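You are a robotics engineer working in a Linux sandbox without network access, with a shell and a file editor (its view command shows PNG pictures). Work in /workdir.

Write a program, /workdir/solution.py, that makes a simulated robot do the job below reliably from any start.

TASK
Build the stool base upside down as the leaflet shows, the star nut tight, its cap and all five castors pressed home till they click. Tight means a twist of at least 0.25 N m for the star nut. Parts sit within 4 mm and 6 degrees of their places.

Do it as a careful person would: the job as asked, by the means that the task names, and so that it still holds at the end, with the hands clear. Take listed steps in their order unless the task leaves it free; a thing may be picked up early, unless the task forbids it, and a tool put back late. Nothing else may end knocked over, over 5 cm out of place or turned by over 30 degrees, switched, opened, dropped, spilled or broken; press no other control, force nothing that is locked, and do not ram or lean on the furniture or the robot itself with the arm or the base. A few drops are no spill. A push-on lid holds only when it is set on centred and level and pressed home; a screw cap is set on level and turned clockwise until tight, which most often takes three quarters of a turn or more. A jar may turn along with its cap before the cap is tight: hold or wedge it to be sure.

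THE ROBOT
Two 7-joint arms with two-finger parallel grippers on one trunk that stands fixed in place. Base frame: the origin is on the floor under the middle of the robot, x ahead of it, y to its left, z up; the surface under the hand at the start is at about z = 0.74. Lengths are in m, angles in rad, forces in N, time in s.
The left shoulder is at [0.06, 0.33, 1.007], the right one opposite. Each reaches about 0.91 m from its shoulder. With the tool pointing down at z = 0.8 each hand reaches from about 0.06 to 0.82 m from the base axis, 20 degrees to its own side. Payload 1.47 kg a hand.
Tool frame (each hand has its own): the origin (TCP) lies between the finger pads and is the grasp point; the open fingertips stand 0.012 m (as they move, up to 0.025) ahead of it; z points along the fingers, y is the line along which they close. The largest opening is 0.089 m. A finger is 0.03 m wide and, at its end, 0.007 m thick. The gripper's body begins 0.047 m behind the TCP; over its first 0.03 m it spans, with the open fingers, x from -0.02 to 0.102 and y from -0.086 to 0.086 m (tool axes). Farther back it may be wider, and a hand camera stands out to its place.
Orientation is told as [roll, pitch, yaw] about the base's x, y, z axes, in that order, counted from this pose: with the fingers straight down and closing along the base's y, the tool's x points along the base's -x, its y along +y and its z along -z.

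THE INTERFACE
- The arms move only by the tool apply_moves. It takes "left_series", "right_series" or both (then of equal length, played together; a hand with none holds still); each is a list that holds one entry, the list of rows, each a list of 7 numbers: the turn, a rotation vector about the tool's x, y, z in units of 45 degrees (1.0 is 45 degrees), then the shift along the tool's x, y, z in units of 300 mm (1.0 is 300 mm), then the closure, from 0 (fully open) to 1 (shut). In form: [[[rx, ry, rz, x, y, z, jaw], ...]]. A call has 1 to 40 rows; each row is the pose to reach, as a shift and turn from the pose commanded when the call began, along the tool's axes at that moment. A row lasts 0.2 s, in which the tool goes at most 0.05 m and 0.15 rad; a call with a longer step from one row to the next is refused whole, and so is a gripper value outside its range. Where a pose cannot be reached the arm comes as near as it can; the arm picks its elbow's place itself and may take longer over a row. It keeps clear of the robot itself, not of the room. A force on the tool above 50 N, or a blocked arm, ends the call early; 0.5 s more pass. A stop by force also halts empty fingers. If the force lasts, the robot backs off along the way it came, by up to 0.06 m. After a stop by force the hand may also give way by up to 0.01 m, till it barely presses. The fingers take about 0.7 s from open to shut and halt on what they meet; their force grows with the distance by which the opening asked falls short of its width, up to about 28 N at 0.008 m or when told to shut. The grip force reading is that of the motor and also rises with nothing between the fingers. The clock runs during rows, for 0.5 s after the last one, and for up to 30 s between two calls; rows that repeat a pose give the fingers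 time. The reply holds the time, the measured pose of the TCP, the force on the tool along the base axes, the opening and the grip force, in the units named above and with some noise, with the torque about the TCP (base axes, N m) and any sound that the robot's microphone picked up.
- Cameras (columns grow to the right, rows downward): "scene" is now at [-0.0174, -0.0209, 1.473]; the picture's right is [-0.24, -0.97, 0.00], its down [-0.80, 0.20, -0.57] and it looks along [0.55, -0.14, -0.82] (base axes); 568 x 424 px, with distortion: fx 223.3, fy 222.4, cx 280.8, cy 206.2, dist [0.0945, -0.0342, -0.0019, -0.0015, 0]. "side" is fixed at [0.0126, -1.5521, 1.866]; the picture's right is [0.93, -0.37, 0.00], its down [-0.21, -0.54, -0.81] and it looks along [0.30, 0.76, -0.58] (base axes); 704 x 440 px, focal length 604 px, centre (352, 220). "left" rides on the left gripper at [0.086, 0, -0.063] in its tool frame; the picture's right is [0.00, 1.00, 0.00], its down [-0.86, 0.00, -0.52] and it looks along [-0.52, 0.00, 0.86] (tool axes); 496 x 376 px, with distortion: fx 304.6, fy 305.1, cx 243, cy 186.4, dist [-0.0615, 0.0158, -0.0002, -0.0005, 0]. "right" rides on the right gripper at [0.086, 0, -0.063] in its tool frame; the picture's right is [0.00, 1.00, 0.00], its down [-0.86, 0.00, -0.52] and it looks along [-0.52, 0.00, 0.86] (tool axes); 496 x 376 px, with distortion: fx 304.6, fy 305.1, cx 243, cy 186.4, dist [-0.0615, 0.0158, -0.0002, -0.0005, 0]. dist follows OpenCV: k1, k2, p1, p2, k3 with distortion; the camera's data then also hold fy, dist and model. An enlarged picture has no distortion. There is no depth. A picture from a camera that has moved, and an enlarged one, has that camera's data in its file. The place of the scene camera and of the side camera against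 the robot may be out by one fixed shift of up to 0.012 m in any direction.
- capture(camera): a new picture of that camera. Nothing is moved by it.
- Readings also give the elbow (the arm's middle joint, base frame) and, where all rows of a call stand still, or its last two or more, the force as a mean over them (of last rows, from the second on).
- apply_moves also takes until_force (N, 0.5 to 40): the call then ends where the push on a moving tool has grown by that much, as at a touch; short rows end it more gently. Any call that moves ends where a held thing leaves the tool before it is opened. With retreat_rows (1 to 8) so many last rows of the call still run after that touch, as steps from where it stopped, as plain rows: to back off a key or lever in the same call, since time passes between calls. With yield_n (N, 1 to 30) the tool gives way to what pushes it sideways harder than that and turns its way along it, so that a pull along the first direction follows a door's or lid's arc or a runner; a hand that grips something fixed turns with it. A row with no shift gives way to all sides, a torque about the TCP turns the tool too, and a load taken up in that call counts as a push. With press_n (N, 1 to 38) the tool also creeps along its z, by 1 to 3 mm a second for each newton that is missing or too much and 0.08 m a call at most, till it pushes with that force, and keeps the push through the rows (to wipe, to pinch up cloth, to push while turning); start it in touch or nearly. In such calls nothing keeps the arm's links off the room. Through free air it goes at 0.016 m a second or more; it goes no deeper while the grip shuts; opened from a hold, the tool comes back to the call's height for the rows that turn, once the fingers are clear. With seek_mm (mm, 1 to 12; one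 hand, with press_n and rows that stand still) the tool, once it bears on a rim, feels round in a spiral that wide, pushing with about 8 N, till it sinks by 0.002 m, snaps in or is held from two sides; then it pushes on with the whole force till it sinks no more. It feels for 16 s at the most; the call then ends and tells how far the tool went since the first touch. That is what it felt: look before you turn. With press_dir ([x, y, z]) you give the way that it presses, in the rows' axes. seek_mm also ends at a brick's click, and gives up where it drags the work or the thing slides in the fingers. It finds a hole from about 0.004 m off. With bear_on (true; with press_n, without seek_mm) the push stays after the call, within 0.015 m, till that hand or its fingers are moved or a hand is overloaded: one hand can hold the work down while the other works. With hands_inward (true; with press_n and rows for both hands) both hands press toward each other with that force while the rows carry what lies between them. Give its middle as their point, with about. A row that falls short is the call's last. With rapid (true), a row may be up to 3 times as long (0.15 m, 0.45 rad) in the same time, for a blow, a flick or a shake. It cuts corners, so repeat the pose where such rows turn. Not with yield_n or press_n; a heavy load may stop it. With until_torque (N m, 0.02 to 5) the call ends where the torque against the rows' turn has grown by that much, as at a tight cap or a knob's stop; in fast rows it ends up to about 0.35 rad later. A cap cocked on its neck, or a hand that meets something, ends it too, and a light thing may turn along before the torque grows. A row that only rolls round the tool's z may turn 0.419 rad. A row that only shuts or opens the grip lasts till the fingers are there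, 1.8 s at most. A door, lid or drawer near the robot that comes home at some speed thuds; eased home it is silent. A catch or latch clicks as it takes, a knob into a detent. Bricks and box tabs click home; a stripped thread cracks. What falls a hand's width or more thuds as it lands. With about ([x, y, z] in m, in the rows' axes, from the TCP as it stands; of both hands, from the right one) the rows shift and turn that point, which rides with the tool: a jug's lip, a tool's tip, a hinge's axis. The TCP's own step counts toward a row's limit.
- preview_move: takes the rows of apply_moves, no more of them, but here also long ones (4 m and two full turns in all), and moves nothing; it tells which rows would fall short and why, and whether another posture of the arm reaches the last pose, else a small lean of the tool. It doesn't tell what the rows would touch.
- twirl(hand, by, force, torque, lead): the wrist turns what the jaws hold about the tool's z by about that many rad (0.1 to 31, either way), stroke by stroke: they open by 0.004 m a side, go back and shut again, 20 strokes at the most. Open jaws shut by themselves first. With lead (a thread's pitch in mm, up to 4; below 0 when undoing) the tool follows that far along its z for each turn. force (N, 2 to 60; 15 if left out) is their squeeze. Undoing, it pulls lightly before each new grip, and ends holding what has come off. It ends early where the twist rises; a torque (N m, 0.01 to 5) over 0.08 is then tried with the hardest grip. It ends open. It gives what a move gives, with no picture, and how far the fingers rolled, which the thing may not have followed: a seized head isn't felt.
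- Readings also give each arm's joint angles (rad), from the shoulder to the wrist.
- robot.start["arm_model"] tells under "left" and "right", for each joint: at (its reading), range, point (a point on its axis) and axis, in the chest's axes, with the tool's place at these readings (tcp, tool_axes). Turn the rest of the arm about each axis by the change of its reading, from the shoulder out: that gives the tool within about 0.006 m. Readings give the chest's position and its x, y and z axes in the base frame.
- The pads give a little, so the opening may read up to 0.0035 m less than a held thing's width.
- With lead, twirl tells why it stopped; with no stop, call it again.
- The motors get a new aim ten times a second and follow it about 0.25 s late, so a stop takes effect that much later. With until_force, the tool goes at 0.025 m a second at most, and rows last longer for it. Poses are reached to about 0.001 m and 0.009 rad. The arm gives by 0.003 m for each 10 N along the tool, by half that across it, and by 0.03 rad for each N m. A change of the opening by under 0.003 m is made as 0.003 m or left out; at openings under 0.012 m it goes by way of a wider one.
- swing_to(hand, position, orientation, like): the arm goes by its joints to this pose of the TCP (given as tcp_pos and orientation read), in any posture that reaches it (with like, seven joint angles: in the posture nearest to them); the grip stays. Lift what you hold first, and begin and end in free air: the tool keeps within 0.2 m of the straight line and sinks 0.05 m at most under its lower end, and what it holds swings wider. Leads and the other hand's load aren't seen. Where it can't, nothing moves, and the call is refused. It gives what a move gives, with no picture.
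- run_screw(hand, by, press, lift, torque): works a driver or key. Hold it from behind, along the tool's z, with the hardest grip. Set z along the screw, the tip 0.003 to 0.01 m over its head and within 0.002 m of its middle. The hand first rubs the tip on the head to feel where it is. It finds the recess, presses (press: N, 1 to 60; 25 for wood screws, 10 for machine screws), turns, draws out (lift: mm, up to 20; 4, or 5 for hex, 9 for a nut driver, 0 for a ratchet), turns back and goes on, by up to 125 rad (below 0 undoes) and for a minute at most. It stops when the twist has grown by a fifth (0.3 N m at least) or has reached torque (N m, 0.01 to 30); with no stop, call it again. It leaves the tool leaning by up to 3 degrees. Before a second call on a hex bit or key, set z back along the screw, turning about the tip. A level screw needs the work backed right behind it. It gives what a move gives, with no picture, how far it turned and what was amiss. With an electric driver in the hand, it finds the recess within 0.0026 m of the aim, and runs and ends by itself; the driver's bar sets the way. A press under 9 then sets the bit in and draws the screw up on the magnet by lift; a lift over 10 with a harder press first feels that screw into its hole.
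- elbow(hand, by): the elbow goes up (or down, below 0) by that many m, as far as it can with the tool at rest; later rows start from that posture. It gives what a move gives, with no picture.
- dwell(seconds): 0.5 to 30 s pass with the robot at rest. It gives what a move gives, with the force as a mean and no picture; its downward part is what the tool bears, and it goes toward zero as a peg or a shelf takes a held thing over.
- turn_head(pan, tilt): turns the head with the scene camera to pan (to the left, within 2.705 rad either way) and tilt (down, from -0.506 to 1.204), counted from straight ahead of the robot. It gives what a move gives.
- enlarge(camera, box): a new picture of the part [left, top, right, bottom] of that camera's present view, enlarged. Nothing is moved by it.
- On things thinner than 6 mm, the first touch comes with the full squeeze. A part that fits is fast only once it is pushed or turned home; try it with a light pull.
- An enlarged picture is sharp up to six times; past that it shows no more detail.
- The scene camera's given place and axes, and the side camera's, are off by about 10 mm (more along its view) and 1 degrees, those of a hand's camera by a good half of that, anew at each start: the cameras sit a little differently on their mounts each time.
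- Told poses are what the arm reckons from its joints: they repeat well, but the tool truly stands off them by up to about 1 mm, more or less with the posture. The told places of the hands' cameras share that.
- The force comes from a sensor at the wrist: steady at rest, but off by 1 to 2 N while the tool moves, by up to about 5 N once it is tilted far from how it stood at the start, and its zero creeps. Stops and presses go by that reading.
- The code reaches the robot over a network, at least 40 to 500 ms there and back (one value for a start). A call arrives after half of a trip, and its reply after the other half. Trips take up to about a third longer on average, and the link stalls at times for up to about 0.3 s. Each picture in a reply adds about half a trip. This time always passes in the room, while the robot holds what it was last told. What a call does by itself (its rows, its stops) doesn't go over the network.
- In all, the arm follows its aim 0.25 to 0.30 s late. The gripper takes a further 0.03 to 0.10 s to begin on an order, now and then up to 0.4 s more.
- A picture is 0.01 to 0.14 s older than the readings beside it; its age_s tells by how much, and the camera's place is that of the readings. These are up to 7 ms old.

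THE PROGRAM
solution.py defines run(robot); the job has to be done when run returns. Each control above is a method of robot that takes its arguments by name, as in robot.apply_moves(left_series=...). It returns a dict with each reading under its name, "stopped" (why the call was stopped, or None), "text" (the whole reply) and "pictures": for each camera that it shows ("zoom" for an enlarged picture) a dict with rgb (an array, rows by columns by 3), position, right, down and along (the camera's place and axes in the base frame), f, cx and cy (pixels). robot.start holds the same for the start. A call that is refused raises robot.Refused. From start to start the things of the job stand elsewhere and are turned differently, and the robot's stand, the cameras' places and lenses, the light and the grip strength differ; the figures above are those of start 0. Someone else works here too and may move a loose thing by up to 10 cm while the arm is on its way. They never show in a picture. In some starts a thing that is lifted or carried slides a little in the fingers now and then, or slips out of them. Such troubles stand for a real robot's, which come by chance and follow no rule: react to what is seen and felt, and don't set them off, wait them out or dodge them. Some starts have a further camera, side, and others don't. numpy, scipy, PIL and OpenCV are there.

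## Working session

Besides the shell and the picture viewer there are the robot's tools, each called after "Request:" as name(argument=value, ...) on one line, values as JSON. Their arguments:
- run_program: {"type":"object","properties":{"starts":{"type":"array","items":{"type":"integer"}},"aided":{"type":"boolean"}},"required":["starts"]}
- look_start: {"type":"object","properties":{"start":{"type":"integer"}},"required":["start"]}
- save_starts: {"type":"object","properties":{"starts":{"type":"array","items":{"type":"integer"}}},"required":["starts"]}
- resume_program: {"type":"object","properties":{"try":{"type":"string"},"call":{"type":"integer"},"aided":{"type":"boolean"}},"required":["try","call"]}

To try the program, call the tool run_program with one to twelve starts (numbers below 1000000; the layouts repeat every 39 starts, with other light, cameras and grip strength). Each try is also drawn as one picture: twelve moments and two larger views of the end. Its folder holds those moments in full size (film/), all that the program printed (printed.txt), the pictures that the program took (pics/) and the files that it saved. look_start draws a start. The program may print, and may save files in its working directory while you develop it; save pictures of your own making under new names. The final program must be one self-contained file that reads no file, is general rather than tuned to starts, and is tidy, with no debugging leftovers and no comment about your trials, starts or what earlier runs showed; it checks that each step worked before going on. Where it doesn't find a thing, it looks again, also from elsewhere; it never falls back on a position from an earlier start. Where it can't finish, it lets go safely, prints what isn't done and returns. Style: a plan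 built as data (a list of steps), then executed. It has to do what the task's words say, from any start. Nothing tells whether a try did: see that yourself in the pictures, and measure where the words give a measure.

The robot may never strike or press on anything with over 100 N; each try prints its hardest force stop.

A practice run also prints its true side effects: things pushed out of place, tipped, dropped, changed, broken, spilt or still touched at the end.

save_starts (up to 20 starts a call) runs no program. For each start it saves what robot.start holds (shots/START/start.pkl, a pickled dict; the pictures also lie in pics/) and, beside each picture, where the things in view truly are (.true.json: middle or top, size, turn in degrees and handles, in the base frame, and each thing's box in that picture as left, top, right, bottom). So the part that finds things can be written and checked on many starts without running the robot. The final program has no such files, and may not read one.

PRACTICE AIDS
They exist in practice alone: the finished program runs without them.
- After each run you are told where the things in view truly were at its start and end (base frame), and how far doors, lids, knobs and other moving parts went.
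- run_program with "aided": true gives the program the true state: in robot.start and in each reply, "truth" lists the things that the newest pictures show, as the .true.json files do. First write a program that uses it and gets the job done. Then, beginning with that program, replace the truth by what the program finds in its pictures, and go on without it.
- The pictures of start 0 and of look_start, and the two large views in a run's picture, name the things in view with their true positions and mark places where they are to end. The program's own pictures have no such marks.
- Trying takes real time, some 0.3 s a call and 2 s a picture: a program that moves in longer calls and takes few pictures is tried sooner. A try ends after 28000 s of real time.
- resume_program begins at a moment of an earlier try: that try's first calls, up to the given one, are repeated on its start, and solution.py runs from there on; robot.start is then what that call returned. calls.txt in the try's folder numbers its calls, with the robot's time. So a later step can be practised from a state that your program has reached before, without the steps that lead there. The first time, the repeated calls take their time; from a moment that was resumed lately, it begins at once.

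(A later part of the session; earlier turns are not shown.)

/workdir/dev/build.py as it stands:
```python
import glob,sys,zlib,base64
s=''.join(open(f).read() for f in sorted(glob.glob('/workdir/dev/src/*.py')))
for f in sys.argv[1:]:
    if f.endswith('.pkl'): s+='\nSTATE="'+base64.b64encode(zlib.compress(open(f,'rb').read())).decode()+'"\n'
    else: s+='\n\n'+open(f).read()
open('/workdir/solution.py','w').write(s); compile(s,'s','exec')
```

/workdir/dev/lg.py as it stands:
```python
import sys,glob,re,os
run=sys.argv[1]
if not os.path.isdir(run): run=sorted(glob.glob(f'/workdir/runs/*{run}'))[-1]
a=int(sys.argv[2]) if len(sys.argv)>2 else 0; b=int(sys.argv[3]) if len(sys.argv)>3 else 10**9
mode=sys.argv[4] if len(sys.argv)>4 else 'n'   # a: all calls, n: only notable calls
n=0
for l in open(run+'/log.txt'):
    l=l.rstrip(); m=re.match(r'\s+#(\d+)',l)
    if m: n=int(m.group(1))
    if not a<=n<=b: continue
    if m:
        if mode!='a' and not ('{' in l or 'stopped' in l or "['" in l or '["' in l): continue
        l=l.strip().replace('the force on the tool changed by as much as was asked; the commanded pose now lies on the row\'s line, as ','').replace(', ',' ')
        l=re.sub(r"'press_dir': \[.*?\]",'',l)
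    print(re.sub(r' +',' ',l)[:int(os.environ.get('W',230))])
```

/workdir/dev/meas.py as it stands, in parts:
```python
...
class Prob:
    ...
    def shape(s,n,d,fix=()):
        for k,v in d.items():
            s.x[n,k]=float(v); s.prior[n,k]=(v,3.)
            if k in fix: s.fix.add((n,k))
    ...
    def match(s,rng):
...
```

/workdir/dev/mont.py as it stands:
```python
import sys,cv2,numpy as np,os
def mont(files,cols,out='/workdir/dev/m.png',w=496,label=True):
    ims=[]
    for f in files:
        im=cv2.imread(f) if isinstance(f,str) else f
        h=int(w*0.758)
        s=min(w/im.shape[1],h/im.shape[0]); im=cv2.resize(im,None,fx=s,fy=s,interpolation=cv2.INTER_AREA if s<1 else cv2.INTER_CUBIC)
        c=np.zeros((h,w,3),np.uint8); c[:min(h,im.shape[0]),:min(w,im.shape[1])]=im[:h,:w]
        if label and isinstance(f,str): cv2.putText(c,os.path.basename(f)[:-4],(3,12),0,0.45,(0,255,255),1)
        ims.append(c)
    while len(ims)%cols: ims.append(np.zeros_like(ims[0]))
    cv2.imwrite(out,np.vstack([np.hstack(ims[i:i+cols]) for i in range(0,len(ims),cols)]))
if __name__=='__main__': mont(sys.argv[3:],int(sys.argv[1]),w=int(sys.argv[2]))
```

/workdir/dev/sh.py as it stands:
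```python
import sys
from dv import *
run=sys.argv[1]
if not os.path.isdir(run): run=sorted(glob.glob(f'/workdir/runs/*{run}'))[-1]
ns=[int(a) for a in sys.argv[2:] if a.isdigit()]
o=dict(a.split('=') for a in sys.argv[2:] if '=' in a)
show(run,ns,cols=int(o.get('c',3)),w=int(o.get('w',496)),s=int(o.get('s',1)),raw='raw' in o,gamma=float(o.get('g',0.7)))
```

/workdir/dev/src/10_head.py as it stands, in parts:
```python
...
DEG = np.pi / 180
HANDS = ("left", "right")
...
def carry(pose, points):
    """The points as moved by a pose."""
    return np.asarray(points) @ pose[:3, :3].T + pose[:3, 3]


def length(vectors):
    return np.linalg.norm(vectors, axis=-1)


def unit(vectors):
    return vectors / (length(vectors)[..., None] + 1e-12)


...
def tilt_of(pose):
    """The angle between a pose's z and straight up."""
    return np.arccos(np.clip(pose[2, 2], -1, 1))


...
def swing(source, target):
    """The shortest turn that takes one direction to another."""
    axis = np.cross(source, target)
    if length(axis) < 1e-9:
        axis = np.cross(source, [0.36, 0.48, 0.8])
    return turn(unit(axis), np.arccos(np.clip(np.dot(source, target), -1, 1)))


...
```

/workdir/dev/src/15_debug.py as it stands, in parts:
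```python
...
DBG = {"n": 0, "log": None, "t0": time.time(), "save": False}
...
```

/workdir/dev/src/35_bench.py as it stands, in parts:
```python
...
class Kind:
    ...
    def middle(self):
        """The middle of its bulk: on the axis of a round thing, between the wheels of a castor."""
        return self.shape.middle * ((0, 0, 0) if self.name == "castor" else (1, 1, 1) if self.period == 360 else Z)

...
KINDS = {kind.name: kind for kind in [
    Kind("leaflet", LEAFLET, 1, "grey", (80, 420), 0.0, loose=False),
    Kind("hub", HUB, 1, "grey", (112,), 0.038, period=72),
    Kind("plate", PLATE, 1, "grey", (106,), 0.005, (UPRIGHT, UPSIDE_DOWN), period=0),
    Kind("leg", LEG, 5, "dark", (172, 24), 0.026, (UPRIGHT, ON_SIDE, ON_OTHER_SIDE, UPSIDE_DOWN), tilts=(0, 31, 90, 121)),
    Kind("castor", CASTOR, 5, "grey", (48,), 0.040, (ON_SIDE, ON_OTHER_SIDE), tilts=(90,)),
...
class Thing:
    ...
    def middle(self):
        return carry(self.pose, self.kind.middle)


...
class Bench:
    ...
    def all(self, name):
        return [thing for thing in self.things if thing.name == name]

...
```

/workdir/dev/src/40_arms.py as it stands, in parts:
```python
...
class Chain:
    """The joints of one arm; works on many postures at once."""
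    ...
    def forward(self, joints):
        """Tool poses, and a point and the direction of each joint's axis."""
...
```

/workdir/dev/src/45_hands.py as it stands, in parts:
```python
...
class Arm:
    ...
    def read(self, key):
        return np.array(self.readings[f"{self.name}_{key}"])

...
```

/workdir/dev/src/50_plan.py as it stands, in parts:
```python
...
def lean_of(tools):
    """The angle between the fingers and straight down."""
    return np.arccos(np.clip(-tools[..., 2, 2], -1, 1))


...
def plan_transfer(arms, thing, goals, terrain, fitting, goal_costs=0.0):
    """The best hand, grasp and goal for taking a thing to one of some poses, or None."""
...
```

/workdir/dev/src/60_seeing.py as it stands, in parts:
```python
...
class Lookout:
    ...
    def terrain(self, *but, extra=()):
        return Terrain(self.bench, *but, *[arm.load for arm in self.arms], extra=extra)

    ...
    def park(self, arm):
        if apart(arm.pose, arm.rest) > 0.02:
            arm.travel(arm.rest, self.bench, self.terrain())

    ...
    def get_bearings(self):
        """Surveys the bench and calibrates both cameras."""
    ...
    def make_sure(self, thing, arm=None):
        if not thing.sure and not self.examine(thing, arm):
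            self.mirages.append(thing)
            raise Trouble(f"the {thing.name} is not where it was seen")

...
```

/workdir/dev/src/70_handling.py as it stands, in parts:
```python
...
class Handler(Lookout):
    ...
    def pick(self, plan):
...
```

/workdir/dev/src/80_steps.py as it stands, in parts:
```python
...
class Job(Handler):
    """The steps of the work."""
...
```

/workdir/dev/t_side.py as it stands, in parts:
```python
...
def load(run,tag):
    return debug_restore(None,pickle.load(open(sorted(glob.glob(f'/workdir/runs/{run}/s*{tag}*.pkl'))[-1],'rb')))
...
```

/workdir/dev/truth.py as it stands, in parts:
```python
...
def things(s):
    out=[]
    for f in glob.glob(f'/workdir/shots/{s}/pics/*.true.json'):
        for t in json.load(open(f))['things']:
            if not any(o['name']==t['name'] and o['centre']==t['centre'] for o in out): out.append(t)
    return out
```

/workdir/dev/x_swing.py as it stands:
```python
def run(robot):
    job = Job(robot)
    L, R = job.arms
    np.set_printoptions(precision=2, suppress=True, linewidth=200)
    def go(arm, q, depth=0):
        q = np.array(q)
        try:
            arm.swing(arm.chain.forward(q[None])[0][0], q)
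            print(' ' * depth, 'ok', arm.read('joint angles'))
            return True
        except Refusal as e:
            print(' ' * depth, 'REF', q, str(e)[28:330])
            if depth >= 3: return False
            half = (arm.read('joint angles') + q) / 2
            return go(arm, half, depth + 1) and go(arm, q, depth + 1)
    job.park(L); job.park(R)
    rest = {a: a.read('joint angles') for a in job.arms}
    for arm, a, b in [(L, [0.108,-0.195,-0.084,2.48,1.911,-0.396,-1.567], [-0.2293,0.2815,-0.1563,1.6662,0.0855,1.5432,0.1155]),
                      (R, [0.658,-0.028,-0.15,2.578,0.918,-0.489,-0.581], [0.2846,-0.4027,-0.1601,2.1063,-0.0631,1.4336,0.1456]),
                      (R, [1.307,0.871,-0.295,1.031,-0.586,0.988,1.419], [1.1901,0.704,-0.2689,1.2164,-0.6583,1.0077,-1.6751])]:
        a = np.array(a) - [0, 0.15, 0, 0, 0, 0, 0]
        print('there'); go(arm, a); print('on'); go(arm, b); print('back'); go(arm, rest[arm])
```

Request:
run_program(starts=[0])

```text
start 0: the program ran to its end; ended at 33 s after 11 calls; force stops 0; side effects: none; picture: runs/017_start0/film.png
truly, at the start (base frame, m): base hub middle [0.399, -0.028, 0.778], turned -22.0 degrees; base leg middle [0.343, 0.181, 0.759], turned 93.0 degrees; base leg middle [0.452, 0.177, 0.759], turned 111.0 degrees; base leg middle [0.566, -0.012, 0.759], turned 66.0 degrees; base leg middle [0.552, 0.197, 0.759], turned 87.0 degrees; base leg middle [0.624, 0.193, 0.759], turned 90.0 degrees; clamp plate middle [0.633, -0.46, 0.747], turned 10.0 degrees; hub washer middle [0.684, 0.14, 0.759], turned -90.0 degrees; star nut middle [0.785, 0.083, 0.747], turned 131.0 degrees; thread cap middle [0.739, 0.307, 0.746], turned -112.0 degrees; grey castor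 middle [0.525, -0.205, 0.764], turned -169.0 degrees; grey castor middle [0.38, -0.341, 0.764], turned -140.0 degrees; grey castor middle [0.6, -0.332, 0.764], turned 116.0 degrees; grey castor middle [0.37, -0.639, 0.764], turned 86.0 degrees; grey castor middle [0.603, -0.619, 0.764], turned -107.0 degrees; peg board middle [0.684, 0.205, 0.752], turned -90.0 degrees
truly, at the end (base frame, m): base hub middle [0.399, -0.028, 0.778], turned -22.0 degrees; base leg middle [0.343, 0.181, 0.759], turned 93.0 degrees; base leg middle [0.452, 0.177, 0.759], turned 111.0 degrees; base leg middle [0.566, -0.012, 0.759], turned 66.0 degrees; base leg middle [0.552, 0.197, 0.759], turned 87.0 degrees; base leg middle [0.624, 0.193, 0.759], turned 90.0 degrees; clamp plate middle [0.633, -0.46, 0.747], turned 10.0 degrees; hub washer middle [0.684, 0.14, 0.759], turned -90.0 degrees; star nut middle [0.785, 0.083, 0.747], turned 131.0 degrees; thread cap middle [0.739, 0.307, 0.746], turned -112.0 degrees; grey castor middle [0.525, -0.205, 0.764], turned -169.0 degrees; grey castor middle [0.38, -0.341, 0.764], turned -140.0 degrees; grey castor middle [0.6, -0.332, 0.764], turned 116.0 degrees; grey castor middle [0.37, -0.639, 0.764], turned 86.0 degrees; grey castor middle [0.603, -0.619, 0.764], turned -107.0 degrees; castor block middle [0.446, -0.475, 0.754], turned -90.0 degrees
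    #1 t=3.3 l swing  [0.2796, 0.5602, 1.0603] F [0.3, 0.3, 0.5] M [-0.05, 0.04, -0.02] gap 0.0887 0  
    #2 t=6.4 r swing  [0.2799, -0.5604, 1.0597] F [0.4, -0.5, 0.2] M [0.08, 0.07, 0.01] gap 0.0887 0.2  
there
    #3 t=9.4 l swing  [0.4839, 0.4745, 1.0262] F [0.1, 0.0, 0.2] M [-0.02, 0.04, 0.0] gap 0.0887 0  
 ok [ 0.15 -0.35 -0.13  2.48  1.89 -0.41 -1.56]
on
    #4 t=12.6 l swing  [0.5002, 0.485, 0.9637] F [0.0, -0.3, -0.2] M [0.04, 0.01, -0.02] gap 0.0887 0  
 ok [-0.23  0.28 -0.16  1.67  0.09  1.54  0.12]
back
    #5 t=14.9 l swing  [0.2802, 0.5605, 1.0605] F [-0.1, -0.1, 0.0] M [0.01, -0.02, 0.0] gap 0.0887 0  
 ok [-0.64 -0.83 -0.22  2.53  0.01  1.12 -0.52]
there
    #6 t=17.6 r swing  [0.5617, -0.2161, 1.0401] F [0.0, 0.3, 1.0] M [-0.02, 0.13, -0.04] gap 0.0887 0.1  
 ok [ 0.61 -0.18 -0.1   2.58  0.9  -0.49 -0.56]
on
    #7 t=20.7 r swing  [0.4194, -0.3, 1.0804] F [0.6, -0.3, 0.1] M [0.05, 0.1, -0.01] gap 0.0887 0  
 ok [ 0.27 -0.41 -0.15  2.11 -0.06  1.43  0.14]
back
    #8 t=22.6 r swing  [0.2802, -0.5602, 1.06] F [0.0, -0.1, 0.0] M [0.02, 0.0, 0.0] gap 0.0887 0  
 ok [-0.64 -0.83 -0.22  2.54  0.01  1.12 -0.51]
there
    #9 t=25.9 r swing  [0.4844, 0.2986, 1.0705] F [0.1, 0.2, 0.9] M [-0.02, 0.1, -0.01] gap 0.0887 0.1  
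 ok [ 1.3   0.73 -0.28  1.02 -0.6   1.    1.42]
on
    #10 t=30.3 r swing  [0.5472, 0.2073, 0.9908] F [0.1, 0.1, 0.8] M [0.0, 0.1, -0.02] gap 0.0887 0.2  
 ok [ 1.18  0.7  -0.24  1.21 -0.68  1.02 -1.67]
back
    #11 t=33.4 r swing  [0.2798, -0.5598, 1.0602] F [0.0, -0.2, 0.0] M [0.02, 0.0, 0.0] gap 0.0887 0.1  
 ok [-0.64 -0.83 -0.22  2.53  0.01  1.13 -0.51]
```

```bash
cd /workdir/dev; sed -i 's/a = np.array(a) - \[0, 0.15, 0, 0, 0, 0, 0\]/a = np.array(a)/' x_swing.py; sed -i 's/^def run(robot):/def run(robot):\n    DBG["quiet"] = True/' x_swing.py; python3 build.py x_swing.py; sed -n 895,905p ../runs/016_start49/log.txt | cut -c1-200;  sed -n 1180,1196p ../runs/016_start49/log.txt | cut -c1-200
```

```text
    #536 look r [-0.2  0.2  0.1  1.6 -1.6  3.2]
hover [ 0.2  -0.17 -0.36  0.    3.74  0.05] 0.6903
    #537 t=1258.8 r apply  [0.3553, -0.5459, 0.8163] F [-1.3, 0.3, 0.0] M [-0.06, -0.17, -0.03] gap 0.0649 0  
    #538 t=1261.7 r apply {'until_force': 6} [0.3561, -0.5462, 0.7662] F [-1.2, 0.1, 0.2] M [-0.03, -0.15, 0.0] gap 0.0649 0.1  
    #539 t=1263.2 r apply  [0.356, -0.5463, 0.7676] F [-1.4, 0.3, 3.0] M [-0.02, -0.15, -0.01] gap 0.0504 27.7  
    #540 t=1265.2 r apply  [0.3562, -0.5461, 0.801] F [-1.0, 0.0, -0.9] M [-0.03, -0.15, 0.01] gap 0.0504 27.5  
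    #541 look r [-0.1  0.3 -0.5  1.3  0.1  0.6]
load [  1.3   -0.47  -0.53  -5.     5.71 -21.04] 0.8256 0.2636
    #542 t=1266.7 r apply  [0.3579, -0.5205, 0.8021] F [-1.2, 0.2, -0.9] M [-0.04, -0.17, 0.0] gap 0.0504 27.7  
    #543 t=1268.1 r apply  [0.3584, -0.5209, 0.8714] F [-0.8, -0.1, -0.7] M [-0.02, -0.13, 0.01] gap 0.0504 27.4  
refused 0 0 [-0.756 -0.171 -0.37   3.037 -1.091 -0.586  0.291] [ 1.2032  0.9723 -0.2865  0.9994 -0.6391  1.1723 -1.773 ]
    #715 t=1635.2 r apply {'until_force': 6} [0.4854, 0.3, 0.7664] F [-0.9, 0.1, 0.2] M [-0.06, -0.12, -0.04] gap 0.0649 0.1  
    #716 t=1636.7 r apply  [0.4851, 0.3002, 0.7667] F [-0.9, 0.0, 0.4] M [-0.01, -0.11, -0.01] gap 0.0508 27.2  
    #717 t=1638.6 r apply  [0.4846, 0.2999, 0.8015] F [-1.1, 0.1, -0.7] M [-0.05, -0.17, -0.04] gap 0.0508 27.7  
    #718 look r [ 0.1  0.2 -0.5 -0.1  1.7  5.3]
load [  0.64   0.18   0.03 -17.13   2.49  -5.48] 0.7916 0.4199
    #719 t=1640.5 r apply  [0.4851, 0.3004, 0.8705] F [-1.0, 0.0, -0.6] M [-0.05, -0.14, -0.03] gap 0.0504 27.5  
refused 0 0 [ 1.316  0.97  -0.316  1.108 -0.625  0.85   1.545] [ 1.2006  0.7938 -0.2935  1.3147 -0.7041  0.8616 -1.5386]
    #720 t=1641.8 r apply  [0.4846, 0.3006, 0.9101] F [-1.4, 0.3, -1.0] M [-0.07, -0.21, -0.06] gap 0.0504 28  
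refused 0 0.04 [ 1.314  0.92  -0.305  1.087 -0.609  0.906  1.492] [ 1.1963  0.7459 -0.2818  1.2834 -0.6852  0.9228 -1.5975]
    #721 t=1643.1 r apply  [0.4848, 0.3001, 0.9609] F [-1.0, 0.8, -0.9] M [-0.11, -0.17, -0.1] gap 0.0504 27.8  
refused 0 0.09 [ 1.307  0.871 -0.295  1.031 -0.586  0.988  1.419] [ 1.1901  0.704  -0.2689  1.2164 -0.6583  1.0077 -1.6751]
    #722 t=1645.8 r swing  [0.4203, -0.3004, 1.0799] F [-0.1, 1.6, -1.6] M [-0.26, -0.03, -0.01] gap 0.0504 27.7  
    #723 t=1649.3 r swing  [0.5471, 0.2083, 0.9002] F [-1.0, 0.4, -0.4] M [-0.06, -0.12, -0.05] gap 0.0504 27.5  
    #724 t=1650.6 r apply  [0.5473, 0.2056, 0.8483] F [-1.2, 0.5, -0.6] M [-0.08, -0.14, -0.05] gap 0.0504 27.7  
    #725 look r [ 1.1  0.2 -0.3 -1.5  0.7 -0.6]
load [-0.  0.  0.  0.  0.  0.] 0.807 0.787
leg [-0.32 -0.09 -1.07 -0.01  0.05  0.03] 0.5465
```

Request:
run_program(starts=[0])

```text
start 0: the program ran to its end; ended at 37 s after 13 calls; force stops 0; side effects: none; picture: runs/018_start0/film.png
truly, at the start (base frame, m): base hub middle [0.399, -0.028, 0.778], turned -22.0 degrees; base leg middle [0.343, 0.181, 0.759], turned 93.0 degrees; base leg middle [0.452, 0.177, 0.759], turned 111.0 degrees; base leg middle [0.566, -0.012, 0.759], turned 66.0 degrees; base leg middle [0.552, 0.197, 0.759], turned 87.0 degrees; base leg middle [0.624, 0.193, 0.759], turned 90.0 degrees; clamp plate middle [0.633, -0.46, 0.747], turned 10.0 degrees; hub washer middle [0.684, 0.14, 0.759], turned -90.0 degrees; star nut middle [0.785, 0.083, 0.747], turned 131.0 degrees; thread cap middle [0.739, 0.307, 0.746], turned -112.0 degrees; grey castor middle [0.525, -0.205, 0.764], turned -169.0 degrees; grey castor middle [0.38, -0.341, 0.764], turned -140.0 degrees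; grey castor middle [0.6, -0.332, 0.764], turned 116.0 degrees; grey castor middle [0.37, -0.639, 0.764], turned 86.0 degrees; grey castor middle [0.603, -0.619, 0.764], turned -107.0 degrees; peg board middle [0.684, 0.205, 0.752], turned -90.0 degrees
truly, at the end (base frame, m): base hub middle [0.399, -0.028, 0.778], turned -22.0 degrees; base leg middle [0.343, 0.181, 0.759], turned 93.0 degrees; base leg middle [0.452, 0.177, 0.759], turned 111.0 degrees; base leg middle [0.566, -0.012, 0.759], turned 66.0 degrees; base leg middle [0.552, 0.197, 0.759], turned 87.0 degrees; base leg middle [0.624, 0.193, 0.759], turned 90.0 degrees; clamp plate middle [0.633, -0.46, 0.747], turned 10.0 degrees; hub washer middle [0.684, 0.14, 0.759], turned -90.0 degrees; star nut middle [0.785, 0.083, 0.747], turned 131.0 degrees; thread cap middle [0.739, 0.307, 0.746], turned -112.0 degrees; grey castor middle [0.525, -0.205, 0.764], turned -169.0 degrees; grey castor middle [0.38, -0.341, 0.764], turned -140.0 degrees; grey castor middle [0.6, -0.332, 0.764], turned 116.0 degrees; grey castor middle [0.37, -0.639, 0.764], turned 86.0 degrees; grey castor middle [0.603, -0.619, 0.764], turned -107.0 degrees; castor block middle [0.446, -0.475, 0.754], turned -90.0 degrees
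there
 ok [ 0.12 -0.2  -0.1   2.49  1.89 -0.39 -1.54]
on
 ok [-0.22  0.28 -0.17  1.67  0.09  1.54  0.11]
back
 ok [-0.65 -0.83 -0.21  2.53  0.02  1.12 -0.52]
there
 ok [ 0.59 -0.03 -0.08  2.58  0.92 -0.49 -0.57]
on
 ok [ 0.27 -0.4  -0.15  2.11 -0.06  1.44  0.14]
back
 ok [-0.64 -0.83 -0.22  2.53  0.    1.13 -0.51]
there
 REF [ 1.31  0.87 -0.29  1.03 -0.59  0.99  1.42] it found no way there; nothing moved
  ok [ 0.26  0.02 -0.18  1.78 -0.29  1.06  0.46]
  ok [ 1.3   0.87 -0.29  1.04 -0.59  0.99  1.42]
on
 ok [ 1.16  0.7  -0.22  1.21 -0.69  1.03 -1.66]
back
 ok [-0.64 -0.83 -0.22  2.54  0.01  1.12 -0.52]
```

```bash
cd /workdir/dev; cat > t_ref.py <<'EOF'
from dv import *
import re,sys
np.set_printoptions(precision=2,suppress=True,linewidth=200)
st=pickle.load(open('/workdir/shots/0/start.pkl','rb'));C={h[0]:Chain(st,h) for h in HANDS}
for f in sorted(glob.glob('/workdir/runs/'+sys.argv[1]+'*/log.txt')):
    L=open(f).read().split('\n');seen=set()
    for i,l in enumerate(L):
        if l.startswith('refused'):
            nxt=next(x for x in L[i:] if re.match(r'\s+#\d+ t=',x));h=nxt.split()[2];gap=re.search(r'gap (\S+)',nxt).group(1)
            a,b=[np.array(x.split(),float) for x in re.findall(r'\[(.*?)\]',l)][:2]
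            key=tuple((a*0.7).round(0))+tuple((b[:6]*0.7).round(0))
            if key in seen: continue
            seen.add(key)
            W=C[h].forward(np.linspace(a,b,30))[0];way=W[:,:3,3]
            d=unit(way[-1]-way[0]);off=length(np.cross(way-way[0],d)).max()
            up0=np.arccos(np.clip(W[:,2,:3]@W[0,2,:3],-1,1))/DEG;up1=np.arccos(np.clip(W[:,2,:3]@W[-1,2,:3],-1,1))/DEG
            print(f[18:25],h,gap,'z',way[[0,-1],2],'off',off.round(2),'lean',(lean_of(W)[[0,-1]]/DEG).round(),(lean_of(W).max()/DEG).round(),'tilt end',up0[-1].round(),'max',up0.max().round(),up1.max().round(),'dq',b-a)
EOF
python3 t_ref.py 016 | cut -c1-200
```

```text
start41 r 0.0504 z [0.92 0.94] off 0.15 lean [45. 47.] 47.0 tilt end 90.0 max 90.0 90.0 dq [ 0.46  0.35  0.05 -0.78  1.01  2.17 -1.71]
start41 r 0.0504 z [0.97 1.08] off 0.19 lean [45.  0.] 58.0 tilt end 45.0 max 45.0 58.0 dq [-0.21 -0.27  0.02 -0.31  1.91  1.89 -1.38]
start41 r 0.0504 z [0.97 0.88] off 0.17 lean [45. 45.] 56.0 tilt end 0.0 max 10.0 10.0 dq [ 0.85  1.05 -0.11 -1.27  1.33  1.53  0.23]
start49 r 0.0504 z [0.87 0.9 ] off 0.29 lean [45. 47.] 47.0 tilt end 90.0 max 91.0 90.0 dq [ 1.96  1.14  0.08 -2.04  0.45  1.76 -2.06]
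start49 r 0.0504 z [0.91 0.94] off 0.33 lean [45. 47.] 53.0 tilt end 90.0 max 96.0 90.0 dq [ 1.93  1.27  0.15 -1.95  0.98  1.7  -2.65]
start49 r 0.0504 z [0.96 1.08] off 0.2 lean [45.  0.] 58.0 tilt end 45.0 max 45.0 58.0 dq [ 1.15  0.02  0.07 -0.6   2.01  1.97 -1.29]
start49 r 0.0504 z [0.96 1.08] off 0.24 lean [45.  0.] 58.0 tilt end 45.0 max 45.0 58.0 dq [ 1.6   0.25  0.08 -0.8   2.05  1.95 -0.85]
start49 r 0.0499 z [0.92 0.94] off 0.13 lean [45. 47.] 47.0 tilt end 90.0 max 90.0 90.0 dq [ 1.48  0.83 -0.5  -1.47  0.27  1.49 -2.47]
start49 r 0.0499 z [0.92 1.08] off 0.09 lean [45.  0.] 45.0 tilt end 45.0 max 45.0 45.0 dq [ 0.55 -0.5  -0.38 -0.35  0.84  1.68 -0.51]
start49 r 0.0499 z [0.92 1.08] off 0.06 lean [45.  0.] 45.0 tilt end 45.0 max 45.0 45.0 dq [ 1.   -0.27 -0.36 -0.55  0.88  1.66 -0.06]
start49 r 0.0499 z [1.08 0.9 ] off 0.06 lean [ 0. 47.] 47.0 tilt end 47.0 max 47.0 62.0 dq [ 0.56  1.13 -0.2  -0.87 -0.63 -0.24 -3.94]
start49 r 0.0504 z [0.87 0.9 ] off 0.0 lean [45. 45.] 45.0 tilt end 90.0 max 90.0 90.0 dq [-0.12 -0.18  0.02  0.21 -0.08  0.01 -3.08]
start49 r 0.0504 z [0.96 0.99] off 0.0 lean [45. 45.] 45.0 tilt end 90.0 max 90.0 90.0 dq [-0.12 -0.17  0.03  0.19 -0.07  0.02 -3.09]
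start56 r 0.0509 z [0.92 0.95] off 0.06 lean [55. 35.] 55.0 tilt end 89.0 max 89.0 89.0 dq [ 0.48  0.54 -0.02 -1.25 -0.82  1.17 -2.32]
start56 r 0.0509 z [0.97 1.  ] off 0.06 lean [55. 35.] 55.0 tilt end 89.0 max 89.0 89.0 dq [ 0.42  0.64 -0.02 -1.26 -1.16  1.16 -2.  ]
start56 r 0.0509 z [0.97 1.08] off 0.08 lean [55.  0.] 55.0 tilt end 55.0 max 55.0 55.0 dq [-0.37 -0.37 -0.01 -0.47 -0.98  1.92  0.73]
start56 r 0.0509 z [0.97 1.08] off 0.12 lean [55.  0.] 55.0 tilt end 55.0 max 55.0 55.0 dq [ 0.08 -0.15  0.   -0.67 -0.94  1.9   1.17]
start56 r 0.0509 z [0.97 1.  ] off 0.06 lean [55. 34.] 55.0 tilt end 89.0 max 89.0 89.0 dq [ 0.35  0.62  0.05 -1.25 -1.2   1.19 -1.99]
start56 r 0.0509 z [0.97 1.08] off 0.09 lean [55.  0.] 55.0 tilt end 55.0 max 55.0 55.0 dq [-0.44 -0.4   0.06 -0.45 -1.02  1.94  0.74]
start56 r 0.0509 z [0.97 1.08] off 0.13 lean [55.  0.] 55.0 tilt end 55.0 max 55.0 55.0 dq [ 0.01 -0.18  0.07 -0.65 -0.99  1.92  1.19]
start56 r 0.0509 z [0.98 1.  ] off 0.07 lean [55. 35.] 55.0 tilt end 89.0 max 89.0 90.0 dq [ 0.32  0.6   0.06 -1.14 -1.35  1.15 -1.84]
start56 r 0.0509 z [0.98 1.08] off 0.11 lean [55.  0.] 55.0 tilt end 55.0 max 55.0 55.0 dq [-0.47 -0.39  0.07 -0.41 -1.18  1.94  0.87]
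start56 r 0.0509 z [0.98 1.08] off 0.13 lean [55.  0.] 55.0 tilt end 55.0 max 55.0 55.0 dq [-0.02 -0.17  0.08 -0.61 -1.14  1.92  1.31]
start57 l 0.0179 z [0.87 0.87] off 0.03 lean [15. 50.] 50.0 tilt end 65.0 max 65.0 67.0 dq [ 0.34  0.82 -0.21 -1.15 -0.06  1.36  5.29]
start57 r 0.052 z [0.89 0.91] off 0.06 lean [45. 47.] 47.0 tilt end 90.0 max 91.0 91.0 dq [ 0.77 -0.73 -0.17  1.07 -0.41  0.05  2.71]
start63 l 0.0175 z [0.87 0.87] off 0.07 lean [45. 20.] 45.0 tilt end 65.0 max 65.0 65.0 dq [ 0.32  0.39 -0.14 -1.07  0.49  1.84 -0.33]
start63 l 0.0175 z [0.91 0.91] off 0.1 lean [45. 20.] 45.0 tilt end 65.0 max 65.0 65.0 dq [ 0.33  0.49 -0.07 -1.08  0.85  1.8  -0.65]
start63 l 0.0175 z [0.96 0.96] off 0.19 lean [45. 20.] 55.0 tilt end 65.0 max 65.0 74.0 dq [ 0.3   0.5  -0.01 -0.85  2.03  1.89 -1.86]
start63 l 0.0175 z [0.96 1.08] off 0.17 lean [45.  0.] 58.0 tilt end 45.0 max 45.0 58.0 dq [ 1.01 -0.03 -0.   -0.5   2.    1.72 -1.13]
start64 r 0.0504 z [0.87 0.9 ] off 0.04 lean [45. 47.] 47.0 tilt end 90.0 max 90.0 90.0 dq [ 0.13 -0.1   0.24  0.14  0.87 -0.37 -2.01]
start64 r 0.0504 z [0.96 0.99] off 0.05 lean [45. 47.] 47.0 tilt end 90.0 max 90.0 90.0 dq [ 0.17 -0.28  0.27  0.49  0.9  -0.57 -1.76]
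start64 r 0.0504 z [0.96 1.08] off 0.08 lean [45.  0.] 45.0 tilt end 45.0 max 50.0 45.0 dq [ 0.46 -1.57  0.12  1.79  0.09 -0.93 -2.41]
start64 r 0.0504 z [0.96 1.08] off 0.1 lean [45.  0.] 45.0 tilt end 45.0 max 47.0 45.0 dq [ 0.91 -1.35  0.13  1.59  0.13 -0.95 -1.96]
start64 r 0.0508 z [0.87 0.9 ] off 0.22 lean [45. 45.] 55.0 tilt end 90.0 max 92.0 92.0 dq [ 1.2   1.27 -0.08 -1.81  1.21  0.7  -3.7 ]
start64 r 0.0508 z [0.91 0.94] off 0.22 lean [45. 45.] 52.0 tilt end 90.0 max 91.0 91.0 dq [ 1.2   1.39 -0.09 -1.9   0.96  0.75 -3.47]
start78 r 0.0504 z [0.87 0.9 ] off 0.05 lean [45. 47.] 47.0 tilt end 90.0 max 92.0 92.0 dq [ 0.83 -0.33  0.4   0.44 -0.3  -0.08 -3.29]
start78 l 0.0508 z [0.88 0.9 ] off 0.01 lean [45. 45.] 45.0 tilt end 90.0 max 90.0 90.0 dq [-0.07 -0.09  0.03  0.01 -0.13  0.46 -2.69]
start78 l 0.0508 z [0.97 0.99] off 0.01 lean [45. 45.] 45.0 tilt end 90.0 max 90.0 90.0 dq [-0.06 -0.04  0.01 -0.06 -0.14  0.46 -2.7 ]
start78 r 0.0508 z [0.91 0.94] off 0.16 lean [45. 45.] 45.0 tilt end 90.0 max 90.0 90.0 dq [ 1.21  0.18 -0.09 -0.2  -0.43 -1.08 -4.53]
start83 l 0.0177 z [0.88 0.87] off 0.07 lean [45. 20.] 45.0 tilt end 65.0 max 65.0 65.0 dq [-0.38  0.36  0.08 -1.01 -0.51  1.82  0.35]
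start83 l 0.0177 z [0.92 0.91] off 0.11 lean [45. 20.] 45.0 tilt end 65.0 max 65.0 65.0 dq [-0.36  0.45 -0.03 -0.97 -1.02  1.82  0.83]
start83 l 0.0177 z [0.96 1.08] off 0.17 lean [45.  0.] 57.0 tilt end 45.0 max 45.0 57.0 dq [ 0.63  0.02 -0.07 -0.57 -1.94  1.81  2.16]
start89 r 0.0509 z [0.92 0.94] off 0.23 lean [45. 45.] 45.0 tilt end 90.0 max 90.0 90.0 dq [ 0.37  0.78  0.3  -1.55 -0.93  2.45  1.37]
start89 r 0.0509 z [0.97 0.99] off 0.31 lean [45. 45.] 63.0 tilt end 90.0 max 90.0 101.0 dq [ 0.38  0.88  0.31 -1.53 -1.58  2.65  2.23]
start89 r 0.0509 z [0.97 1.08] off 0.2 lean [45.  0.] 60.0 tilt end 45.0 max 45.0 60.0 dq [-0.11 -0.44  0.21 -0.1  -2.1   1.85  1.8 ]
start89 r 0.0509 z [0.97 1.08] off 0.2 lean [45.  0.] 59.0 tilt end 45.0 max 45.0 59.0 dq [ 0.34 -0.21  0.23 -0.3  -2.07  1.83  2.25]
start89 r 0.0509 z [0.97 0.88] off 0.06 lean [45. 45.] 50.0 tilt end 0.0 max 7.0 7.0 dq [-0.37  0.15  0.12  0.38 -1.63  0.01  1.52]
start89 r 0 z [0.96 0.99] off 0.31 lean [45. 45.] 62.0 tilt end 90.0 max 90.0 99.0 dq [ 0.4   0.81  0.29 -1.43 -1.57  2.61  2.17]
start89 r 0.0509 z [0.91 0.94] off 0.23 lean [45. 47.] 47.0 tilt end 90.0 max 90.0 90.0 dq [ 1.4   1.06  0.35 -1.75  1.98  2.34 -0.45]
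start89 r 0.0509 z [0.96 0.99] off 0.28 lean [45. 47.] 55.0 tilt end 90.0 max 90.0 102.0 dq [ 1.52  1.12  0.17 -1.63  2.6   2.51 -1.13]
start89 r 0.0509 z [0.96 1.08] off 0.19 lean [45.  0.] 58.0 tilt end 45.0 max 45.0 58.0 dq [ 1.06  0.    0.08 -0.58  1.99  1.91 -1.33]
start89 r 0.0509 z [0.96 1.08] off 0.22 lean [45.  0.] 58.0 tilt end 45.0 max 45.0 58.0 dq [ 1.51  0.23  0.09 -0.78  2.03  1.89 -0.89]
start89 r 0.0504 z [0.91 0.94] off 0.19 lean [45. 45.] 45.0 tilt end 90.0 max 90.0 90.0 dq [ 0.93  1.06 -0.25 -1.88 -0.7   2.44  1.12]
start89 r 0.0504 z [0.96 0.87] off 0.18 lean [45. 45.] 64.0 tilt end 0.0 max 24.0 24.0 dq [-0.61  0.46 -0.32 -0.   -3.37 -0.26  2.16]
```

```bash
cd /workdir/dev; cat > x_swing.py <<'EOF'
def run(robot):
    DBG["quiet"] = True
    job = Job(robot)
    L, R = job.arms
    np.set_printoptions(precision=2, suppress=True, linewidth=200)
    def go(arm, q, depth=0):
        q = np.array(q)
        try:
            arm.swing(arm.chain.forward(q[None])[0][0], q)
            print(' ' * depth, 'ok', arm.read('joint angles'), (arm.read('joint angles')-q).round(1).any())
            return True
        except Refusal as e:
            print(' ' * depth, 'REF', str(e)[28:330] if depth == 0 else '')
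            if depth >= 3: return False
            half = (arm.read('joint angles') + q) / 2
            return go(arm, half, depth + 1) and go(arm, q, depth + 1)
    job.get_bearings()
    c = min(job.bench.all('castor'), key=lambda t: length(t.middle[:2] - [0.525, -0.205]))
    job.make_sure(c)
    job.pick(plan_transfer([R], c, [c.pose], job.terrain(c), False))
    job.park(R)
    arm = R
    rest = arm.read('joint angles')
    for a, b in [([0.658,-0.028,-0.15,2.578,0.918,-0.489,-0.581], [0.2846,-0.4027,-0.1601,2.1063,-0.0631,1.4336,0.1456]),
                 ([1.307,0.871,-0.295,1.031,-0.586,0.988,1.419], [1.1901,0.704,-0.2689,1.2164,-0.6583,1.0077,-1.6751]),
                 ([0.398,0.033,-0.374,2.211,2.04,-0.414,-1.655], [0.7801,0.9144,-0.0673,0.6827,0.4586,2.2408,0.57]),
                 ([-0.866,-0.426,-0.232,2.707,-2.075,-0.534,1.438], [1.1914,0.9258,-0.2784,0.8394,-0.6148,1.3289,-1.9083])]:
        print('there'); go(arm, a); print('on'); go(arm, b)
EOF
python3 build.py x_swing.py
```

```text
(no output)
```

Request:
run_program(starts=[0])

```text
start 0: the program ran to its end; ended at 191 s after 96 calls; force stops 0; side effects: sb castor1 is still touched; picture: runs/019_start0/film.png
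truly, at the start (base frame, m): base hub middle [0.399, -0.028, 0.778], turned -22.0 degrees; base leg middle [0.343, 0.181, 0.759], turned 93.0 degrees; base leg middle [0.452, 0.177, 0.759], turned 111.0 degrees; base leg middle [0.566, -0.012, 0.759], turned 66.0 degrees; base leg middle [0.552, 0.197, 0.759], turned 87.0 degrees; base leg middle [0.624, 0.193, 0.759], turned 90.0 degrees; clamp plate middle [0.633, -0.46, 0.747], turned 10.0 degrees; hub washer middle [0.684, 0.14, 0.759], turned -90.0 degrees; star nut middle [0.785, 0.083, 0.747], turned 131.0 degrees; thread cap middle [0.739, 0.307, 0.746], turned -112.0 degrees; grey castor middle [0.525, -0.205, 0.764], turned -169.0 degrees; grey castor middle [0.38, -0.341, 0.764], turned -140.0 degrees; grey castor middle [0.6, -0.332, 0.764], turned 116.0 degrees; grey castor middle [0.37, -0.639, 0.764], turned 86.0 degrees; grey castor middle [0.603, -0.619, 0.764], turned -107.0 degrees; peg board middle [0.684, 0.205, 0.752], turned -90.0 degrees
truly, at the end (base frame, m): base hub middle [0.399, -0.028, 0.778], turned -22.0 degrees; base leg middle [0.343, 0.181, 0.759], turned 93.0 degrees; base leg middle [0.452, 0.177, 0.759], turned 111.0 degrees; base leg middle [0.566, -0.012, 0.759], turned 66.0 degrees; base leg middle [0.552, 0.197, 0.759], turned 87.0 degrees; base leg middle [0.624, 0.193, 0.759], turned 90.0 degrees; clamp plate middle [0.633, -0.46, 0.747], turned 10.0 degrees; hub washer middle [0.684, 0.14, 0.759], turned -90.0 degrees; star nut middle [0.785, 0.083, 0.747], turned 131.0 degrees; thread cap middle [0.739, 0.307, 0.746], turned -112.0 degrees; grey castor middle [0.548, 0.217, 0.979], turned 36.0 degrees; grey castor middle [0.38, -0.341, 0.764], turned -140.0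 degrees; grey castor middle [0.6, -0.332, 0.764], turned 116.0 degrees; grey castor middle [0.37, -0.639, 0.764], turned 86.0 degrees; grey castor middle [0.603, -0.619, 0.764], turned -107.0 degrees; peg board middle [0.684, 0.205, 0.752], turned -90.0 degrees
there
 REF it found no way there; nothing moved
  ok [-0.01 -0.43 -0.17  2.56  0.47  0.32 -0.55] False
  ok [ 0.62 -0.03 -0.12  2.58  0.91 -0.49 -0.58] False
on
 REF it found no way there; nothing moved
  REF 
   ok [ 0.5  -0.12 -0.09  2.46  0.75 -0.01 -0.47] True
   ok [ 0.46 -0.22 -0.14  2.35  0.43  0.47 -0.23] False
  ok [ 0.27 -0.41 -0.15  2.11 -0.06  1.43  0.14] False
there
 ok [ 1.3   0.87 -0.28  1.02 -0.6   1.    1.42] False
on
 REF it found no way there; nothing moved
  ok [ 1.22  0.79 -0.23  1.11 -0.66  1.02 -0.12] False
  ok [ 1.16  0.7  -0.23  1.21 -0.69  1.02 -1.66] False
there
 REF it found no way there; nothing moved
  ok [ 0.71  0.36 -0.22  1.72  0.62  0.29 -1.62] True
  REF 
   ok [ 0.5   0.19 -0.23  1.97  1.3  -0.07 -1.61] True
   REF 
    ok [ 0.41  0.1  -0.27  2.13  1.53 -0.24 -1.49] True
    ok [ 0.31  0.03 -0.29  2.21  2.04 -0.41 -1.66] True
on
 REF it found no way there; nothing moved
  REF 
   REF 
    ok [ 0.29  0.14 -0.18  2.01  1.86 -0.1  -1.41] True
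    ok [ 0.39  0.25 -0.19  1.83  1.64  0.24 -1.1 ] False
   ok [ 0.5   0.47 -0.12  1.45  1.22  0.9  -0.54] True
  ok [ 0.79  0.91 -0.11  0.69  0.48  2.24  0.56] False
there
 REF it found no way there; nothing moved
  ok [-0.04  0.25 -0.17  1.69 -0.79  0.86  0.99] False
  REF 
   ok [-0.43 -0.09 -0.22  2.2  -1.41  0.16  1.19] False
   REF 
    ok [-0.69 -0.26 -0.19  2.47 -1.67 -0.2   1.24] True
    ok [-0.89 -0.43 -0.21  2.71 -2.06 -0.54  1.42] False
on
 REF it found no way there; nothing moved
  REF 
   REF 
    ok [-0.67 -0.25 -0.18  2.47 -1.88 -0.32  1.01] False
    ok [-0.38 -0.09 -0.21  2.25 -1.65 -0.07  0.55] False
   ok [ 0.13  0.25 -0.22  1.77 -1.33  0.4  -0.25] False
  ok [ 1.18  0.92 -0.24  0.83 -0.64  1.34 -1.9 ] False
```

```bash
cd /workdir/dev; W=200 python3 lg.py 016_start57 720 790 | head -90; python3 sh.py 016_start57 726 759 949 c=3 w=496
```

```text
examine castor [ 0.4714 -0.573 0.763 ] 90 0.6887
 leaning [ 0.4717 -0.5734 0.7641] 90 0.7059 0.001217
plan castor [ 0.5473 -0.2742 0.7627] 6.75
plan castor [ 0.5088 -0.306 0.7632] 4.622
plan castor [ 0.4714 -0.573 0.763 ] 3.012
leg [ -1.75 1.94 -0.04 0.01 0.04 -64.22] 0.3262
TROUBLE press the five castors home a leg is not where it was fitted
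resurvey [ 0. -0.2 -0.3 0. 0. -12.2] 0.4128 [ -0.1 -0.1 -0.3 -0. -0. -15.2] 0.4145
found castor [ 0.4729 -0.5724 0.7625] 1.03 0.48 90
found castor [ 0.5471 -0.2724 0.7636] 0.95 0.54 90
found castor [ 0.509 -0.3046 0.7632] 0.83 0.52 90
found castor [ 0.9837 -0.4583 0.7626] 0.56 0.28 90
found castor [ 0.9831 -0.6578 0.7626] 0.49 0.21 90
STATE 746 press_the_five_c real 3451
plan castor [ 0.5471 -0.2724 0.7636] 6.806
plan castor [ 0.509 -0.3046 0.7632] 3.54
examine castor [ 0.5081 -0.3055 0.7631] 90 0.7494
 leaning [ 0.5077 -0.3061 0.7644] 89 0.7159 0.001634
plan castor [ 0.5471 -0.2724 0.7636] 6.454
plan castor [ 0.5081 -0.3055 0.7631] 3.257
leg [-0.75 -2.72 0.09 0.03 -0.07 0.18] 0.7576
pick castor right cost 3.257 lean 55 34.99 slope 6.212e-05 open 0.065 [-0.012 0. 0.019]
hover [ 1.21 0.08 0.15 -0.04 -0.02 -0.02] 0.8858
#761 t=1730.7 r apply {'until_force': 6} [0.5053 -0.3144 0.796] F [-0.5 0.1 -0.2] M [0.16 -0.11 -0.02] gap 0.0647 0.1 stopped in row 10 (right hand): far along as the tool got
TROUBLE press the five castors home the fingers met something on their way down to the castor
resurvey [ 0.5 1.1 -0.1 -0. -0.1 9.3] 0.4178 [ 0.5 1.1 -0.1 -0. -0.1 9.3] 0.4178
found castor [ 0.4722 -0.5737 0.7625] 1.12 0.61 90
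found castor [ 0.5475 -0.2729 0.7634] 0.97 0.59 90
found castor [ 0.5089 -0.3026 0.7622] 0.85 0.52 90
found castor [ 0.2872 -0.6065 0.7626] 0.46 0.21 90
found castor [0.2869 0.0446 0.7626] 0.41 0.25 90
STATE 782 press_the_five_c real 3571
plan castor [ 0.5475 -0.2729 0.7634] 6.384
plan castor [ 0.5089 -0.3026 0.7622] 5.266
plan castor [ 0.4722 -0.5737 0.7625] 2.968
examine castor [ 0.4716 -0.5729 0.7631] 90 0.6967
 leaning [ 0.4715 -0.5733 0.7646] 90 0.7121 0.001573
plan castor [ 0.5475 -0.2729 0.7634] 6.384
plan castor [ 0.5089 -0.3026 0.7622] 5.266
plan castor [ 0.4716 -0.5729 0.7631] 2.913
```

View /workdir/dev/m.png

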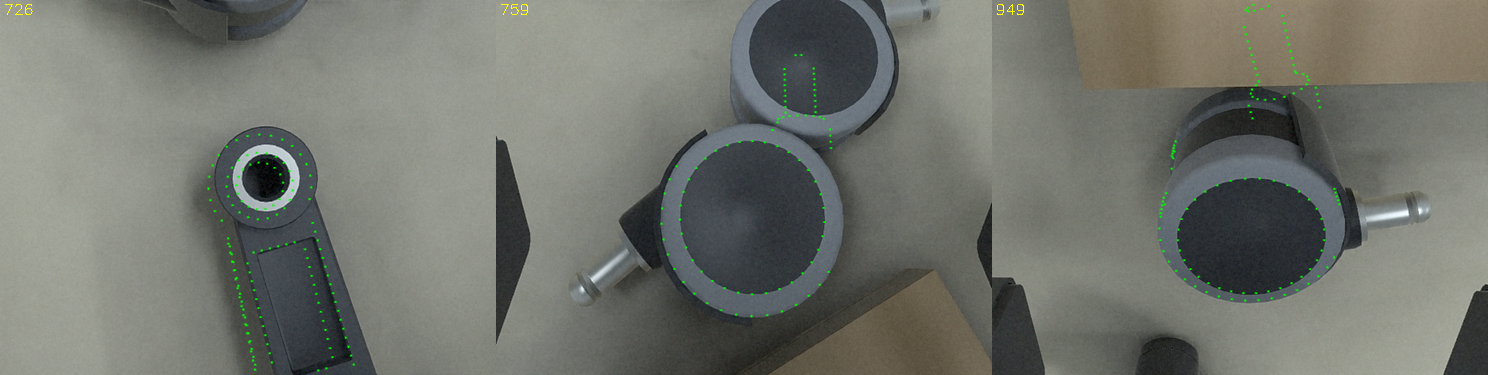

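```bash
cd /workdir/dev; cat truth.py; cat > t_exam.py <<'EOF'
from dv import *
import re,sys
from truth import things
np.set_printoptions(precision=3,suppress=True,linewidth=200)
NAMES={'castor':'grey castor','leg':'base leg','cap':'thread cap','nut':'star nut','washer':'hub washer','plate':'clamp plate','hub':'base hub'}
def cases(pat):
    for run in sorted(glob.glob('/workdir/runs/'+pat)):
        s=int(run.split('start')[1]);fs=sorted(glob.glob(run+'/f*_exam.pkl'));zs=[pickle.load(open(f,'rb')) for f in fs]
        i=0
        while i<len(zs):
            g=[zs[i]];i+=1
            if i<len(zs) and np.allclose(zs[i]['bodies'][0][1],g[0]['bodies'][0][1]): g.append(zs[i]);i+=1
            name,pose=g[0]['bodies'][0]
            tr=[t for t in things(s%39) if t['name']==NAMES[name]]
            yield run,[z['view'] for z in g],name,pose,[(KINDS[a].shape,p) for a,p in g[0]['others']],tr
def err(name,pose,tr):
    m=carry(pose,KINDS[name].shape.middle)
    return min(length(m-np.array(t['middle'])) for t in tr)*1000 if tr else -1
if __name__=='__main__':
    import collections;c=collections.Counter()
    for run,ns,name,pose,others,tr in cases('01[3-6]_*'):
        e=err(name,pose,tr);c[name]+=1
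        if e>3.5: print(run[14:],ns,name,carry(pose,KINDS[name].middle),round(tilt_of(pose)/DEG),round(e,1))
    print(c)
EOF
python3 -c "
from truth import things
print(things(0)[:2])"; python3 t_exam.py | awk '{print}' | cut -c1-120 | grep -v "start68\|start84" | head -120
```

```text
import json,glob,pickle
import numpy as np
def things(s):
    out=[]
    for f in glob.glob(f'/workdir/shots/{s}/pics/*.true.json'):
        for t in json.load(open(f))['things']:
            if not any(o['name']==t['name'] and o['centre']==t['centre'] for o in out): out.append(t)
    return out
[{'name': 'base hub', 'centre': [0.399, -0.028, 0.778], 'size': [0.117, 0.119, 0.076], 'yaw': -22.0, 'tilt': 0, 'foot_top_z': [0.74, 0.816], 'box': [275, 202, 313, 234]}, {'name': 'base leg', 'centre': [0.343, 0.181, 0.759], 'size': [0.178, 0.032, 0.038], 'yaw': 93.0, 'tilt': 0, 'foot_top_z': [0.74, 0.778], 'box': [250, 172, 273, 205]}]Traceback (most recent call last):
  File "/workdir/dev/t_exam.py", line 22, in <module>
    e=err(name,pose,tr);c[name]+=1
  File "/workdir/dev/t_exam.py", line 18, in err
    return min(length(m-np.array(t['middle'])) for t in tr)*1000 if tr else -1
           ~~~^^^^^^^^^^^^^^^^^^^^^^^^^^^^^^^^^^^^^^^^^^^^^
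  File "/workdir/dev/t_exam.py", line 18, in <genexpr>
    return min(length(m-np.array(t['middle'])) for t in tr)*1000 if tr else -1
                                 ~^^^^^^^^^^
KeyError: 'middle'
```

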